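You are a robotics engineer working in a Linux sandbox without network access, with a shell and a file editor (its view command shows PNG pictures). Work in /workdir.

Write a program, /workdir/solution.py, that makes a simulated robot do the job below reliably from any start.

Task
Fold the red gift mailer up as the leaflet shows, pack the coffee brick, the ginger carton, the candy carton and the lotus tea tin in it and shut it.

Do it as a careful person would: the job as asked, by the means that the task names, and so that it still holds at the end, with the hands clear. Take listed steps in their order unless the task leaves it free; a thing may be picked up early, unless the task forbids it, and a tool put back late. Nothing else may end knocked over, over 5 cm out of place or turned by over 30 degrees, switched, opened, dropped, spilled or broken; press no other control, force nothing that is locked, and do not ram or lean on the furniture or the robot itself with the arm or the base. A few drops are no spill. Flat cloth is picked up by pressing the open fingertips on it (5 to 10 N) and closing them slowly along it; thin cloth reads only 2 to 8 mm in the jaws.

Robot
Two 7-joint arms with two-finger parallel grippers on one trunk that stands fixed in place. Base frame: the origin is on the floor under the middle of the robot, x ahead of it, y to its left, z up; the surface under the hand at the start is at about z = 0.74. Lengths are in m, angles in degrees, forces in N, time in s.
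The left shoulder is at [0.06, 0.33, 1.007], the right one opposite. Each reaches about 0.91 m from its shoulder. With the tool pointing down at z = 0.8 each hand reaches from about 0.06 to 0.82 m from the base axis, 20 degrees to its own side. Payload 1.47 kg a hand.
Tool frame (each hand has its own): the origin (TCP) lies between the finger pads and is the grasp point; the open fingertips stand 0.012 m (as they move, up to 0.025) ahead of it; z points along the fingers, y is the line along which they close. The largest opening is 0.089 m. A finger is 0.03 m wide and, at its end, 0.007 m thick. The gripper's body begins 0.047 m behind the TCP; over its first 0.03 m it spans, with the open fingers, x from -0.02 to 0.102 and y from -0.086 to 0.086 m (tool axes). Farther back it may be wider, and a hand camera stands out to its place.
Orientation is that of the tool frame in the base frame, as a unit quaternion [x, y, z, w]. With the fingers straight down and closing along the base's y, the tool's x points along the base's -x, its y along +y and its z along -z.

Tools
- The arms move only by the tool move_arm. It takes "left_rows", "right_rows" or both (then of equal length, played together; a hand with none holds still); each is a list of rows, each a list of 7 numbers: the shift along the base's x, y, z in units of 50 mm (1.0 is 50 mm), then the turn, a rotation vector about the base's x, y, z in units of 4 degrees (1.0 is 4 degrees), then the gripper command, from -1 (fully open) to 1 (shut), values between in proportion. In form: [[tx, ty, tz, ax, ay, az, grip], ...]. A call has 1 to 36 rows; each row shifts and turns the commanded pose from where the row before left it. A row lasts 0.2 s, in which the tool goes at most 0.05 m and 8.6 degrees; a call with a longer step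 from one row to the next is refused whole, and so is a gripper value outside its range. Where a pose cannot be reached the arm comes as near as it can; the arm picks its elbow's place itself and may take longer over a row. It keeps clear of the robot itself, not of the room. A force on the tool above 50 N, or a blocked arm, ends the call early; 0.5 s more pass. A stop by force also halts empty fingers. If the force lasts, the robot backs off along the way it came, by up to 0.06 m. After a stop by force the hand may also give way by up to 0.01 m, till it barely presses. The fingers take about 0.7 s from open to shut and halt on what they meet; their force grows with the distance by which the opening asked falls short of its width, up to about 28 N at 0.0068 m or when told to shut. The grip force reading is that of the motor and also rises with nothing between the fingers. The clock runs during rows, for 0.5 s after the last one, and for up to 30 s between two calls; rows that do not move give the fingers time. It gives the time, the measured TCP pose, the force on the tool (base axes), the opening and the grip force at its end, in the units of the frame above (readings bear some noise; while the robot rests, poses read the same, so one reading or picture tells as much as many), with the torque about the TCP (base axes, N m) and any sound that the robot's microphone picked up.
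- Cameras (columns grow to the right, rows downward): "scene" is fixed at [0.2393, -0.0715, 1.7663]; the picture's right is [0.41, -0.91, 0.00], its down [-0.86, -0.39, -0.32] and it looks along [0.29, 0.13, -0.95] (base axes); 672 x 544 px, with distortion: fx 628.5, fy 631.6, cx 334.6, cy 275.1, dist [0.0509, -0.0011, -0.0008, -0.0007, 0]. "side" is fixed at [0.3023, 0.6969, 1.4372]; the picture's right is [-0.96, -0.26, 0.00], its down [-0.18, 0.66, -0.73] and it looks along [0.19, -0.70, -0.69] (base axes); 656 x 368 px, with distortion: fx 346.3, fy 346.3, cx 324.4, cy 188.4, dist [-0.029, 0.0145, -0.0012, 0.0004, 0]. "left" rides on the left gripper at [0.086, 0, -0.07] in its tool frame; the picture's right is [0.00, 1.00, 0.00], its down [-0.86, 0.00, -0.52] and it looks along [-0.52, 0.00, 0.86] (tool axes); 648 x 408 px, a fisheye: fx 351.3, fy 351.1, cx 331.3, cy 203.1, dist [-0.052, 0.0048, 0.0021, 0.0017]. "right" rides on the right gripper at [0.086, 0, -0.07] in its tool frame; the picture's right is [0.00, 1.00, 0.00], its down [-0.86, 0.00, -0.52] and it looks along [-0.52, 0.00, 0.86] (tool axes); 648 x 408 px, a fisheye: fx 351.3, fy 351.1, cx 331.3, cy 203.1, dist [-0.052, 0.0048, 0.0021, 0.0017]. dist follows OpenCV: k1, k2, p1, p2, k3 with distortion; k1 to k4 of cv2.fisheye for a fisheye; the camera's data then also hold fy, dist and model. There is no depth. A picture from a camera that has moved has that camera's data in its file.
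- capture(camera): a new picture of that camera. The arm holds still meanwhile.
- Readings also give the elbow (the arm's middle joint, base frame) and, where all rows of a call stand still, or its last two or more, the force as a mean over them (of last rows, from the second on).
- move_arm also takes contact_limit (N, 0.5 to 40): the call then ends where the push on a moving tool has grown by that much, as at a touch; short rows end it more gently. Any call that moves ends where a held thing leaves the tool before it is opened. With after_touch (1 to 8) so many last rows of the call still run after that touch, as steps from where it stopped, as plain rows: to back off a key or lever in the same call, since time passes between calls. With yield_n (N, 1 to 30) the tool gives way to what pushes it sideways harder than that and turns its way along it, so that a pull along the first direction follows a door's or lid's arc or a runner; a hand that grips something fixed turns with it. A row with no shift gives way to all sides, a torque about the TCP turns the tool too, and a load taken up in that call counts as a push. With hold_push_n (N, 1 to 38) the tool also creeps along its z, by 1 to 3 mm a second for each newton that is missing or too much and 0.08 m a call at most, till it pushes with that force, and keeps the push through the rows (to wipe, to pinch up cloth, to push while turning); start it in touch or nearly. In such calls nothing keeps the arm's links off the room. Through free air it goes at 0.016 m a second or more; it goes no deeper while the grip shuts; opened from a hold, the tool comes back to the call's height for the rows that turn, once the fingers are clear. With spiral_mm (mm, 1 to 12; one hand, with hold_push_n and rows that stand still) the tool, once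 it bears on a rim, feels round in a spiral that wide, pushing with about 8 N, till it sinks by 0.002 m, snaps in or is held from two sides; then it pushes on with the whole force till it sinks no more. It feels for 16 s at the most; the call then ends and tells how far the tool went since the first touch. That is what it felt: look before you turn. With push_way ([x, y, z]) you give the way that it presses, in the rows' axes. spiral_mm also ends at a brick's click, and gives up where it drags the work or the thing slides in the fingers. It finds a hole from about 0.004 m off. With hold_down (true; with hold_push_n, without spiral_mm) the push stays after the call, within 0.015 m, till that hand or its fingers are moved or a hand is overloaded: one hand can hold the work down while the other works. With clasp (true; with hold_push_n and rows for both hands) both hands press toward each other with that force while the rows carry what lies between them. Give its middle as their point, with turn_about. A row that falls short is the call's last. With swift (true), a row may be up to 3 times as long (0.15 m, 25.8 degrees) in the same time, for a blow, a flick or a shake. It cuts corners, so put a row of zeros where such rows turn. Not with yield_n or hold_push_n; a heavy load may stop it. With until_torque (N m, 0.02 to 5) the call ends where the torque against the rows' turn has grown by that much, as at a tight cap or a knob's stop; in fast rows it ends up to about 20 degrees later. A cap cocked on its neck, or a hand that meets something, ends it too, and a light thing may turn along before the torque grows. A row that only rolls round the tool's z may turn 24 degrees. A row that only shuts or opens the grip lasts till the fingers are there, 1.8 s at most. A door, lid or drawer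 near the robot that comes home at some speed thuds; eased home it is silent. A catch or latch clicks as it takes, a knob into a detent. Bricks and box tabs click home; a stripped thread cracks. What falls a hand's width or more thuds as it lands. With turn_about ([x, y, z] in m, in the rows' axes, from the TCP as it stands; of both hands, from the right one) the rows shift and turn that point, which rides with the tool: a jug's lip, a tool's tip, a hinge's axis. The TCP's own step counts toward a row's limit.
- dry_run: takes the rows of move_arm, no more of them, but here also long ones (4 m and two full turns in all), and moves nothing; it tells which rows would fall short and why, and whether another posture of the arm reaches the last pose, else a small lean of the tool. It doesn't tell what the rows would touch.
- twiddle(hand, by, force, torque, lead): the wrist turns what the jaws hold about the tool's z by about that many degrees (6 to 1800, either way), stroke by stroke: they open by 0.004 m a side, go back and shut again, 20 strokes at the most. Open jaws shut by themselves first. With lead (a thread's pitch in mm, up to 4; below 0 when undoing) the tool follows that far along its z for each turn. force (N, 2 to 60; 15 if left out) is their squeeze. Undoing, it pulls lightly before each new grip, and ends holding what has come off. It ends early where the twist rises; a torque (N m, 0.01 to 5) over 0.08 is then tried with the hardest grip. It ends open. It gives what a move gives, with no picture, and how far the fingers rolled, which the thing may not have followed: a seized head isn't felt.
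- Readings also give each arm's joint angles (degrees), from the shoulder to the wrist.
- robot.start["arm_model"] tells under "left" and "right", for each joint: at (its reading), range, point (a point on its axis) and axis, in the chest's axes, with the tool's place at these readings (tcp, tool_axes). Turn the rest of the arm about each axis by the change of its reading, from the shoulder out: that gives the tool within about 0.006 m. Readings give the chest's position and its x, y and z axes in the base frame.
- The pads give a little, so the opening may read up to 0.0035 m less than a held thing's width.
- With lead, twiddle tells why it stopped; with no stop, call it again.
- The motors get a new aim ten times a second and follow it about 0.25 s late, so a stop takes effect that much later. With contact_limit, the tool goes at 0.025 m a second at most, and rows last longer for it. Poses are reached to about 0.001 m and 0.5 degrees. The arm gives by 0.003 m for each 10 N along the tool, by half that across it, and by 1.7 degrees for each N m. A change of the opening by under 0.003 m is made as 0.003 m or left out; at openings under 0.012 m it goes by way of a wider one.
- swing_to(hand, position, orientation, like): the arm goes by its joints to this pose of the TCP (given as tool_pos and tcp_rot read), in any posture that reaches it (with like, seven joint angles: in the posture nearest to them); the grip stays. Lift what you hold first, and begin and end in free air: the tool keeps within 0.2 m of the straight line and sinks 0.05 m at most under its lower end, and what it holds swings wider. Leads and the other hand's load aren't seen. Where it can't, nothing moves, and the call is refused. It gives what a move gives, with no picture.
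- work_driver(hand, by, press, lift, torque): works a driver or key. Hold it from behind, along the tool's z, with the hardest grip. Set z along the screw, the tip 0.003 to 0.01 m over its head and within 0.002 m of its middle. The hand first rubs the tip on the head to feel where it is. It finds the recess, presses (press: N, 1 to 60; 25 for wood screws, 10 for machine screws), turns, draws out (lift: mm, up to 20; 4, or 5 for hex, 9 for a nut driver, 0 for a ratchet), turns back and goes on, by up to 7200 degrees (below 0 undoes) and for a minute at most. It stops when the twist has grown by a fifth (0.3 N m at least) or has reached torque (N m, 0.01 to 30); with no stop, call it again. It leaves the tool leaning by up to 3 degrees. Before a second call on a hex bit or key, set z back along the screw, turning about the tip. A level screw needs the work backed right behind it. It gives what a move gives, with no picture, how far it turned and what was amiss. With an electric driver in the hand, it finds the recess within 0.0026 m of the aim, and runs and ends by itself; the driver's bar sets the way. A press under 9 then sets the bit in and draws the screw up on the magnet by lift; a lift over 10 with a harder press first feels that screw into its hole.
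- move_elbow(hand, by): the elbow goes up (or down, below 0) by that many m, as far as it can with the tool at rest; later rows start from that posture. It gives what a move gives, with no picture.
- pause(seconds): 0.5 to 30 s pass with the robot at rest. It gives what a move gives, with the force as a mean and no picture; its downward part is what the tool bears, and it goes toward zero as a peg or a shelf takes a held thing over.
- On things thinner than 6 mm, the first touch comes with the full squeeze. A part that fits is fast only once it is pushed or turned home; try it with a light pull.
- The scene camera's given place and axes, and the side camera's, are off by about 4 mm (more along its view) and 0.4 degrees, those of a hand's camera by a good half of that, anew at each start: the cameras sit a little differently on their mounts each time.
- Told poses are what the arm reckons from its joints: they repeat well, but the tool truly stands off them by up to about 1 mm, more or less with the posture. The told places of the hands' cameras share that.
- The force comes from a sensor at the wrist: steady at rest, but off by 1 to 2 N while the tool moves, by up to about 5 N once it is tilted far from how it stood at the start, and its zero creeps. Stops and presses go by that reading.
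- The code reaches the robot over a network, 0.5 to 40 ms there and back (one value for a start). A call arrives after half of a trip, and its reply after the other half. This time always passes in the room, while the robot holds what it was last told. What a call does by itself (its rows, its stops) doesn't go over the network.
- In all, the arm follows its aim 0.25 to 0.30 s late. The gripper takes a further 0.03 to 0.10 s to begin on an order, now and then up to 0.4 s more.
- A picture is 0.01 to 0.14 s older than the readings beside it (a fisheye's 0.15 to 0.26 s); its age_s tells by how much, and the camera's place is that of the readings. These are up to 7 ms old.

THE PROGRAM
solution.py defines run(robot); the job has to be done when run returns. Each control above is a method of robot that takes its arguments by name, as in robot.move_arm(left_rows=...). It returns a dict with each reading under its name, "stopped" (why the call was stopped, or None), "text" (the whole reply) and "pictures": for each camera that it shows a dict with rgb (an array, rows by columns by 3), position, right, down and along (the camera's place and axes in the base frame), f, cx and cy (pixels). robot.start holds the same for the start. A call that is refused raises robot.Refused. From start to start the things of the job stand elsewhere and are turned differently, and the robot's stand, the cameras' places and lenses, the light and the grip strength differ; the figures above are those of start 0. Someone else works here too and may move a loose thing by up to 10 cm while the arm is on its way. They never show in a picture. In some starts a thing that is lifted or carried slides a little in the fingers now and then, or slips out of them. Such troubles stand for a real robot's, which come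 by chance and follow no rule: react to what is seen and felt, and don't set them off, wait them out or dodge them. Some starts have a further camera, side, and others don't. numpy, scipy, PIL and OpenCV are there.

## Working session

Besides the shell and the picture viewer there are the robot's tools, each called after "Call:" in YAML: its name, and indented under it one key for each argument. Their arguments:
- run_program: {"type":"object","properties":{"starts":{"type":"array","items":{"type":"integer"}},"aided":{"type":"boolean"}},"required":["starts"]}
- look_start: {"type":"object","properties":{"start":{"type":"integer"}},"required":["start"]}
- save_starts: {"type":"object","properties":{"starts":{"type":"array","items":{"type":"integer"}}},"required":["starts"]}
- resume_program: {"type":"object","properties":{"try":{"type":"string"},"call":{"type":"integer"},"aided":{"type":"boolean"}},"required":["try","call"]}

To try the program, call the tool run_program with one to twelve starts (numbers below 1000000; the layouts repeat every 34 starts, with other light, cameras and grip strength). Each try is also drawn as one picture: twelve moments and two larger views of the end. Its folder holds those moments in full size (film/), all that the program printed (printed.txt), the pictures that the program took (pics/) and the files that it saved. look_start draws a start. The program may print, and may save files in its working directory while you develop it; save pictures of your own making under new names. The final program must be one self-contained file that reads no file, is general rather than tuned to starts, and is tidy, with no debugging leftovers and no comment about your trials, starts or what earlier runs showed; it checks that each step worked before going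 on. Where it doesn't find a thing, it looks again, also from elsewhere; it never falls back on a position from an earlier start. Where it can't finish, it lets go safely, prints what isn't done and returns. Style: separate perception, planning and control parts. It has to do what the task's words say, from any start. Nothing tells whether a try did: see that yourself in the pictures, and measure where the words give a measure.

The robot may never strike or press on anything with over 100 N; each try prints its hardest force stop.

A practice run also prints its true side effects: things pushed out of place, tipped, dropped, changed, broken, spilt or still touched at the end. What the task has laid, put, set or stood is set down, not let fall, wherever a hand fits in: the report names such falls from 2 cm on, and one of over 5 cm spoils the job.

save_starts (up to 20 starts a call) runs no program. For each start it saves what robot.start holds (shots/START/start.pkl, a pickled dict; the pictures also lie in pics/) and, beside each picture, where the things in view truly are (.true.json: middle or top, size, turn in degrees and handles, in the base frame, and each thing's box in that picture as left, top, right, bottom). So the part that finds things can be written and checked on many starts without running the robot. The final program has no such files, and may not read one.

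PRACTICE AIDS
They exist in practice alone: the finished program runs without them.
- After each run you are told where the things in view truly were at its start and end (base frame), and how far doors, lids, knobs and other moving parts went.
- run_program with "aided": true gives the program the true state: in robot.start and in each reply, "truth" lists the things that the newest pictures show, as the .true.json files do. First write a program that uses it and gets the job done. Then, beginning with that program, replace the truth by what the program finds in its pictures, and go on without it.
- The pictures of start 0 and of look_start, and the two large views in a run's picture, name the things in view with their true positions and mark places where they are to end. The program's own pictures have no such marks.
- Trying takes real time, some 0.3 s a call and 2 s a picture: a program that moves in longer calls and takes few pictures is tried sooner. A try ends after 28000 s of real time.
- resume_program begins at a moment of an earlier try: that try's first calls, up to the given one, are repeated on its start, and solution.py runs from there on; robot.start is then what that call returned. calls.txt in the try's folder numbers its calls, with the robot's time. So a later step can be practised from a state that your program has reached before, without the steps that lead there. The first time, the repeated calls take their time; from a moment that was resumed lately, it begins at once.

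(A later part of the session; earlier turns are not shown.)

```bash
cd /workdir; ls; ls src dev; wc -l src/* dev/*.py; cat src/a_geometry.py
```

```text
__pycache__
dev
pics
runs
shots
solution.py
src
start0
view
dev:
arm.py
blank.npy
e1.py
e2.py
e3.py
e4.py
e5.py
geo.py
go.py
lib0.py
m1.py
m2.py
mk.sh
real.py
sgo.py
sim.py
summ.py
t1.py

src:
a_geometry.py
c_control.py
d_fold.py
  167 src/a_geometry.py
  108 src/c_control.py
  149 src/d_fold.py
   24 dev/arm.py
   28 dev/e1.py
   36 dev/e2.py
   22 dev/e3.py
   24 dev/e4.py
   19 dev/e5.py
   29 dev/geo.py
    7 dev/go.py
  119 dev/lib0.py
    9 dev/m1.py
   30 dev/m2.py
   38 dev/real.py
   19 dev/sgo.py
  217 dev/sim.py
    9 dev/summ.py
    7 dev/t1.py
 1061 total
"""Fold the red gift mailer, pack the four goods in it and shut it.

Lengths are in mm and angles in degrees; poses are 4 x 4 matrices in the base frame.
"""
import cv2
import numpy as np
from scipy import ndimage
from scipy.spatial.transform import Rotation

# ======================================================================================
# Geometry
# ======================================================================================

X, Y, Z = np.eye(3)
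TABLE = 740.0
LEFT, RIGHT = -1, 1
SIDES = (LEFT, RIGHT)
NAME = {LEFT: "left", RIGHT: "right"}


class Trouble(Exception):
    """A step did not work."""


def sin(angle):
    return np.sin(np.radians(angle))


def cos(angle):
    return np.cos(np.radians(angle))


def wrap(angle, period=360.0):
    return (angle + period / 2) % period - period / 2


def unit(vector):
    vector = np.asarray(vector, float)
    return vector / np.linalg.norm(vector)


def shift(x=0.0, y=0.0, z=0.0):
    pose = np.eye(4)
    pose[:3, 3] = x, y, z
    return pose


def turn(axis, angle, through=(0, 0, 0)):
    pose = np.eye(4)
    pose[:3, :3] = cv2.Rodrigues(unit(axis) * np.radians(angle))[0]
    pose[:3, 3] = through - pose[:3, :3] @ through
    return pose


def inverse(pose):
    return np.linalg.inv(pose)


def apply(pose, points):
    return np.asarray(points, float) @ pose[:3, :3].T + pose[:3, 3]


def on_table(x, y, yaw):
    return shift(x, y, TABLE) @ turn(Z, yaw)


def yaw_of(pose):
    return np.degrees(np.arctan2(pose[1, 0], pose[0, 0]))


def rotation_between(start, end):
    return np.degrees(Rotation.from_matrix(end[:3, :3] @ start[:3, :3].T).as_rotvec())


def blend(start, end, share):
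    pose = np.eye(4)
    pose[:3, :3] = Rotation.from_rotvec(np.radians(rotation_between(start, end)) * share).as_matrix() @ start[:3, :3]
    pose[:3, 3] = start[:3, 3] + share * (end[:3, 3] - start[:3, 3])
    return pose


def steps(start, end, size):
    """Evenly spaced values after start up to end, at most size apart."""
    return np.linspace(start, end, int(np.ceil(abs(end - start) / size)) + 1)[1:]


# The mailer's frame lies on the table under the middle of its floor, with y toward the lid.
CARD = 2.7
MID = CARD / 2
WALL_Y, WALL_HEIGHT = 60.5, 59.1
EAR_X, EAR_LENGTH = 100.0, 56.5
SIDE_X, STRIP, INNER_HEIGHT = 103.3, 6.8, 57.3
LID_Y, TUCK_Y, WING_X = 119.6, 237.2, 91.8
CHAIN_END = SIDE_X + WALL_HEIGHT + STRIP + INNER_HEIGHT


def _panels():
    """Each panel's parent, a point on its crease, the crease's axis and its flat outline."""
    def band(x0, x1, y0, y1):
        return [(x0, y0), (x1, y0), (x1, y1), (x0, y1)]

    ear = [(100, 64), (154, 64), (156.5, 66), (156.5, 101), (131, 114.5), (100, 117)]
    wing = [(91.8, 122), (103, 124), (118, 137), (132, 156), (142, 172), (142, 212), (91.8, 230)]
    tuck = [(87, TUCK_Y), (87, 269), (82, 283), (67, 289.5)]
    top = SIDE_X + WALL_HEIGHT
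    inner = [(top + STRIP, -57.5), (CHAIN_END, -54.5), (CHAIN_END, 54.5), (top + STRIP, 57.5)]
    panels = {
        "floor": (None, None, None, band(-SIDE_X, SIDE_X, -WALL_Y, WALL_Y)),
        "front": ("floor", (0, -WALL_Y), -X, band(-EAR_X, EAR_X, -119, -WALL_Y)),
        "back": ("floor", (0, WALL_Y), X, band(-EAR_X, EAR_X, WALL_Y, LID_Y)),
        "lid": ("back", (0, LID_Y), X, band(-WING_X, WING_X, LID_Y, TUCK_Y)),
        "tuck": ("lid", (0, TUCK_Y), X, tuck + [(-x, y) for x, y in tuck[::-1]]),
    }
    for side in SIDES:
        for name, parent, x, outline in (
                ("outer", "floor", SIDE_X, band(SIDE_X, top, -61.5, 61.5)),
                ("strip", ("outer", side), top, band(top, top + STRIP, -57.5, 57.5)),
                ("inner", ("strip", side), top + STRIP, inner),
                ("front ear", "front", EAR_X, [(x, -y) for x, y in ear]),
                ("back ear", "back", EAR_X, ear),
                ("wing", "lid", WING_X, wing)):
            panels[name, side] = (parent, (side * x, 0), -side * Y, [(side * u, v) for u, v in outline])
    return panels


PANELS = _panels()


def folded(panel, angles):
    """Where a panel of the flat blank goes when the creases stand at these angles."""
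    parent, point, axis, _ = PANELS[panel]
    if parent is None:
        return np.eye(4)
    return folded(parent, angles) @ turn(axis, angles.get(panel, 0.0), np.array([*point, MID]))


FULL_GAP = 88.8


def finger_reach(gap):
    """How far the fingertips stand ahead of the TCP at this opening."""
    return np.sqrt(55.0 ** 2 - (gap / 2 - 9) ** 2) - 29.65


def tool(point, along, camera, gap=0.0, offset=(0.0, 0.0)):
    """The tool pose whose fingers run along a direction, with the hand's camera toward another.

    The given point is where the fingertips' middle goes, or the spot at an offset from it.
    """
    z = unit(along)
    x = unit(np.asarray(camera, float) - z * np.dot(camera, z))
    pose = shift(*point)
    pose[:3, :3] = np.stack([x, np.cross(z, x), z], axis=1)
    return pose @ shift(-offset[0], -offset[1], -finger_reach(gap))


def leaning(toward_x=0.0, toward_y=0.0):
    """The fingers' direction for a hand whose body leans by these angles."""
    return -(turn(X, -toward_y) @ turn(Y, toward_x))[:3, 2]


def backed(pose, distance):
    return pose @ shift(z=-distance)


def raised(pose, height):
    return shift(z=height) @ pose
```

```bash
cd /workdir; cat src/c_control.py; cat src/d_fold.py; cat dev/real.py; cat dev/mk.sh
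```

```text
# ======================================================================================
# Control
# ======================================================================================

class Arms:
    """Moves the hands through tool poses and keeps track of what they were told."""

    def __init__(self, robot):
        self.robot = robot
        self.reading = robot.start
        self.aim = {side: self.pose(side) for side in SIDES}
        self.asked = {side: self.gap(side) if self.gap(side) > 11 else 0.0 for side in SIDES}

    def pose(self, side):
        pose = shift(*np.multiply(self.reading[NAME[side] + "_tool_pos"], 1000))
        pose[:3, :3] = Rotation.from_quat(self.reading[NAME[side] + "_tcp_rot"]).as_matrix()
        return pose

    def gap(self, side):
        return 1000 * self.reading[NAME[side] + "_grip_width"]

    def force(self, side):
        steady = self.reading.get(NAME[side] + "_mean force")
        return np.array(self.reading[NAME[side] + "_wrist_force"] if steady is None else steady)

    def _row(self, side, move=(0, 0, 0), spin=(0, 0, 0)):
        grip = np.clip(1 - 2 * self.asked[side] / FULL_GAP, -1, 1)
        return [*(float(v) / 50 for v in move), *(float(v) / 4 for v in spin), float(grip)]

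    def _play(self, rows, **options):
        self.reading = self.robot.move_arm(**{NAME[side] + "_rows": rows[side] for side in rows}, **options)
        return self.reading["stopped"]

    def _rows(self, paths, pace, spin_pace, settle):
        """Rows for all hands, and for each row the number of the waypoint that it leads to."""
        rows, leads = {side: [] for side in paths}, []
        for index in range(max(map(len, paths.values()))):
            legs, count = {}, 1
            for side, path in paths.items():
                goal = path[min(index, len(path) - 1)]
                goal, self.asked[side] = goal if isinstance(goal, tuple) else (goal, self.asked[side])
                legs[side] = goal[:3, 3] - self.aim[side][:3, 3], rotation_between(self.aim[side], goal)
                count = max(count, np.linalg.norm(legs[side][0]) / pace, np.linalg.norm(legs[side][1]) / spin_pace)
                self.aim[side] = goal
            count = int(np.ceil(count - 1e-6))
            leads += [index] * count
            for side, (move, spin) in legs.items():
                rows[side] += [self._row(side, move / count, spin / count)] * count
        for side in rows:
            rows[side] += [self._row(side)] * settle
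        return rows, leads + leads[-1:] * settle

    def move(self, paths, pace=45.0, spin_pace=8.4, settle=0):
        """Play the hands' paths together; a waypoint is a pose or a (pose, opening) pair."""
        for _ in range(3):
            rows, leads = self._rows(paths, pace, spin_pace, settle)
            for first in range(0, len(leads), 36):
                stopped = self._play({side: rows[side][first:first + 36] for side in rows})
                if stopped:
                    break
            else:
                return self._check_arrival(paths)
            self.aim.update({side: self.pose(side) for side in paths})
            if "left the tool" not in stopped:
                raise Trouble("a move was stopped: " + stopped)
            paths = {side: self._rest_of(side, path) for side, path in paths.items()}
        raise Trouble("a move was stopped again and again")

    def _rest_of(self, side, path):
        places = [(goal[0] if isinstance(goal, tuple) else goal)[:3, 3] for goal in path]
        return path[int(np.argmin(np.linalg.norm(places - self.aim[side][:3, 3], axis=1))):]

    def _check_arrival(self, sides):
        for side in sides:
            pose = self.pose(side)
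            miss = np.linalg.norm(pose[:3, 3] - self.aim[side][:3, 3])
            twist = np.linalg.norm(rotation_between(pose, self.aim[side]))
            if miss > 4 + 0.8 * np.linalg.norm(self.force(side)) or twist > 4:
                self.aim[side] = pose
                raise Trouble(f"the {NAME[side]} hand fell short of a pose by {miss:.0f} mm and {twist:.0f} degrees")

    def go(self, side, *path, **options):
        self.move({side: list(path)}, **options)

    def grip(self, gaps):
        """Open or shut the fingers where the hands stand."""
        self.asked.update(gaps)
        self._play({side: [self._row(side)] * 2 for side in gaps})

    def roll(self, side, angle):
        count = int(np.ceil(abs(angle) / 23))
        self._play({side: [self._row(side, spin=self.aim[side][:3, 2] * angle / count)] * count})
        self.aim[side] = self.aim[side] @ turn(Z, angle)

    def press(self, side, newtons, rows=8):
        """Bear down with the fingertips, and keep doing so while the other hand works."""
        self._play({side: [self._row(side)] * rows}, hold_push_n=newtons, push_way=[0.0, 0.0, -1.0], hold_down=True)
        self.aim[side] = self.pose(side)

    def lift_off(self, side):
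        """End a press by rising clear of it."""
        self._play({side: [self._row(side, move=25 * Z)] * 2 + [self._row(side)]})
        self.aim[side] = self.pose(side)

    def wait(self, seconds):
        self.reading = self.robot.pause(seconds=seconds)


# ======================================================================================
# Planning: folding the tray
# ======================================================================================

SET_TIME = 6.0


def ear_pinch(side):
    return tool((side * (EAR_X + 13), -89, MID), -side * X, -Y, CARD)


def wall_pinch(side, wide):
    """A grip on the flat front wall from its free edge; a wide one leans away from the other hand."""
    x, lean = (50, 18) if wide else (28, 0)
    return tool((side * x, -91, MID), (-side * sin(lean), cos(lean), 0), side * X, CARD)


def wing_pinch(side):
    return tool((side * 112, 200, MID), (-side * cos(12), -sin(12), 0), Y, CARD)


def on_front(box, side, angle, wide=False):
    return box @ folded("front", {"front": angle}) @ wall_pinch(side, wide)


def lift_ear(arms, box, side):
    """Catch a front ear's edge with one pad and bend the ear up, while the other hand holds the blank down."""
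    def pad(x, z, lean=4.0):
        return box @ tool((side * x, -86, z), leaning(side * lean), -Y, 60, (0, -side * 30)), 60

    def holder(z):
        return box @ tool((-side * 45, -86, z), leaning(-side * 20), Y, 0, (0, -side * 4.4)), 0

    other = -side
    arms.move({other: [holder(40)], side: [pad(162, 40)]})
    arms.move({other: [holder(5)], side: [pad(162, 2)]}, pace=12, settle=1)
    arms.press(other, 16)
    free, x, z = arms.force(side), 162.0, 2.0
    while (arms.force(side) - free)[2] < 0.6 and z > -3:
        z -= 0.8
        arms.go(side, pad(x, z), settle=2)
    while side * (arms.force(side) - free) @ box[:3, 0] < 5.5:
        x -= 1.5
        if x < 140:
            raise Trouble("the pad missed the ear's edge")
        arms.go(side, pad(x, z), settle=2)
    edge = apply(inverse(box) @ arms.pose(side), (0, -side * 30, finger_reach(60))) * (side, 1, 1)
    load = edge[0] - x
    arms.go(side, *(pad(edge[0] - EAR_LENGTH * (1 - cos(a)) - load * cos(a),
                        z + (edge[2] - z) * min(1, a / 10) + (EAR_LENGTH - load) * sin(a), 4 + a / 4)
                    for a in steps(0, 42, 2)), settle=1)
    arms.go(side, pad(165, 36, 14), pace=12)


def pinch_ear(arms, box, side):
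    def ramp(x, z):
        return box @ tool((side * x, -86, z), leaning(side * 35), -Y, 40, (0, -side * 20)), 40

    grip = box @ folded(("front ear", side), {("front ear", side): 55}) @ ear_pinch(side)
    arms.go(side, ramp(165, 12))
    arms.go(side, ramp(163, 5), ramp(118, 5), (grip, 14), pace=7)
    arms.grip({side: 0})


def raise_front(arms, box, side):
    def on_ear(angle):
        return box @ folded(("front ear", side), {("front ear", side): 55, "front": angle}) @ ear_pinch(side)

    other = -side
    arms.lift_off(other)
    arms.go(other, (backed(on_front(box, other, 80), 110), 30))
    arms.go(side, *map(on_ear, steps(0, 64, 5)))
    note("wall up")
    arms.go(other, backed(on_front(box, other, 64), 50), on_front(box, other, 64), pace=20)
    arms.grip({other: 0})
    note("handover")
    arms.grip({side: 30})
    arms.go(side, backed(on_ear(64), 70))

    def flatten(x, y, z=18):
        return box @ tool((side * x, y, z), leaning(side * 10), -Y, 0, (15, 0)), 0

    arms.move({other: [on_front(box, other, a) for a in (72, 80, 88)], side: [flatten(160, 0, 90), flatten(145, -15, 50), flatten(145, -15)]})
    arms.go(side, flatten(147, -60), flatten(145, -82), pace=14)
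    note("ear flat")
    arms.go(side, flatten(147, -50), flatten(200, -30, 110))
    arms.go(other, *(on_front(box, other, a) for a in steps(88, 140, 6)))
    arms.wait(SET_TIME)
    note("front over")
    arms.go(other, *(on_front(box, other, a) for a in steps(140, 84, 8)))


def tipped(box, height, angle):
    """The mailer lifted by its front crease, with the floor sloping up toward the back by an angle."""
    return raised(box, height) @ turn(X, angle, np.array([0, -WALL_Y, MID]))


def raise_back(arms, eyes, box, goal, side):
    """Let the blank hang by its front wall, take a wing and fold the back wall while setting it down at the goal."""
    def on_wing(where, angle, lead):
        return where @ folded("lid", {"back": angle, "lid": lead}) @ wing_pinch(side)

    other, height, held = -side, 210, 60
    ready = box @ tool((side * 230, 170, 170), leaning(side * 45), Y)
    arms.go(side, ready @ turn(Z, side * -170), ready @ turn(Z, side * -85), ready)
    arms.move({other: [on_front(raised(box, h), other, a) for h, a in ((3, 70), (20, held), (height, held))],
               side: [ready, (backed(on_wing(tipped(box, height, -18), 0, 0), 70), 60)]})
    slope = eyes.slope(box, height, held)
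    grip = on_wing(tipped(box, height, slope), 0, -2)
    arms.go(side, backed(grip, 55), grip, pace=20)
    note("at wing")
    arms.grip({side: 0})
    paths = {side: [], other: []}
    for angle in steps(0, 100, 5):
        share = min(1.0, (1 - cos(angle)) / 0.5)
        where = blend(box, goal, share)
        lift = np.interp(angle, (0, 15, 65), (height, height - 30, 0))
        paths[other].append(on_front(raised(where, lift), other, np.interp(angle, (0, 40, 80, 100), (held, 98, 98, 76))))
        paths[side].append(on_wing(tipped(where, lift + 1, slope * max(0, 1 - angle / 35)), angle, min(angle / 2, 8)))
    arms.move(paths)
    note("back up")
    def swing(a, b, lead):
        arms.go(side, *(on_wing(goal, v, lead) for v in steps(a, b, 8)))
    def look(tag, a):
        arms.grip({side: 70}); note(tag, ['side', 'scene']); arms.grip({side: 0})
    swing(100, 114, 10); arms.wait(4); note('114', ['side', 'scene']); swing(114, 62, 0); look('set1', 62)
    swing(62, 42, -6); swing(42, 114, 10); arms.wait(4); note('114', ['side', 'scene']); swing(114, 76, 0); look('set2', 76)
    swing(76, 56, -6); swing(56, 114, 10); arms.wait(4); swing(114, 84, 0); look('set3', 76)


def fold_ears(arms, box, side):
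    """Sweep a fingertip round the two ears of one side while the other hand holds the front wall."""
    def front(angle, z=22):
        tip = apply(folded(("front ear", side), {"front": 88, ("front ear", side): angle}), (side * 146, -82, 0))
        along = leaning(side * 8)
        return box @ tool((tip[0], tip[1], z), along, -Y, 0, (np.interp(angle, (75, 105), (-15, 15)), -side * 7)), 0

    def back(angle, z=14):
        tip = apply(folded(("back ear", side), {"back": 88, ("back ear", side): angle}), (side * 148, 82, 0))
        return box @ tool((tip[0], tip[1], z), leaning(side * 48), -Y, 0, (np.interp(angle, (75, 105), (15, -15)), 0)), 0

    arms.go(side, front(-25, 90), front(-25))
    arms.go(side, *map(front, steps(-25, 135, 10)))
    arms.wait(3)
    note("front ear")
    arms.go(side, *map(front, steps(135, 60, 25)))
    arms.go(side, back(-25, 30) )


np.set_printoptions(precision=1,suppress=True,linewidth=200)
SH={'front wall':'F','back wall':'B','lid':'L','tuck flap':'T','right outer wall':'Ro','right wall top':'Rt','right inner wall':'Ri','left outer wall':'Lo','left wall top':'Lt','left inner wall':'Li','right front ear':'rf','left front ear':'lf','right back ear':'rb','left back ear':'lb','right lid wing':'rw','left lid wing':'lw'}
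CAMS=['side']
def truth(cams=None):
    T={}
    for c in cams or CAMS:
        for t in ROBOT.capture(camera=c).get('truth',[]): T[t['name']]=t
    return T
def note(tag,cams=None):
    T=truth(cams); m=T.get('red gift mailer'); r=ARMS.reading
    print(f'[{tag}] t',r['time'],(m['centre'],m['yaw'],m['tilt']) if m else None,' '.join(f"{v}={T['red gift mailer '+k]['now']:.0f}" for k,v in SH.items() if 'red gift mailer '+k in T and abs(T['red gift mailer '+k]['now'])>1.5))
    print('    ',' | '.join(f"{NAME[s][0]} F{ARMS.force(s)} w{ARMS.gap(s):.1f} "+' '.join('%.0f'%a for a in r[NAME[s]+'_joint angles']) for s in SIDES))
    return T
def tb():
    for c in('scene','side','left','right'):
        t=truth([c]).get('red gift mailer')
        if t: return on_table(t['centre'][0]*1e3,t['centre'][1]*1e3,t['yaw'])
class Eyes:
    def slope(s,box,height,held): return note('hang',['side','scene'])['red gift mailer front wall']['now']-held
eyes=Eyes()
class Spy:
    def __init__(s,r): s.r=r; s.start=r.start; s.Refused=r.Refused
    def __getattr__(s,k):
        f=getattr(s.r,k)
        def g(**kw):
            r=f(**kw); t=r.get('text','')
            if k!='capture':
                odd=[l for l in t.split('\n') if l and not l.startswith(('time','left_','right_','chest','truth','truly')) and 'joints allow' not in l]
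                if odd: print('   >>',r.get('time'),' / '.join(odd)[:330])
            return r
        return g
def run(robot):
    global ROBOT,ARMS
    ROBOT=Spy(robot); ARMS=Arms(ROBOT)
    try: main(ARMS)
    except Trouble as e: print('TROUBLE',e); note('trouble')
#!/bin/sh
cd /workdir; cat src/[acde]*.py dev/real.py > solution.py; printf 'def main(arms):\n' >> solution.py; sed 's/^/    /' >> solution.py; python -m py_compile solution.py
```

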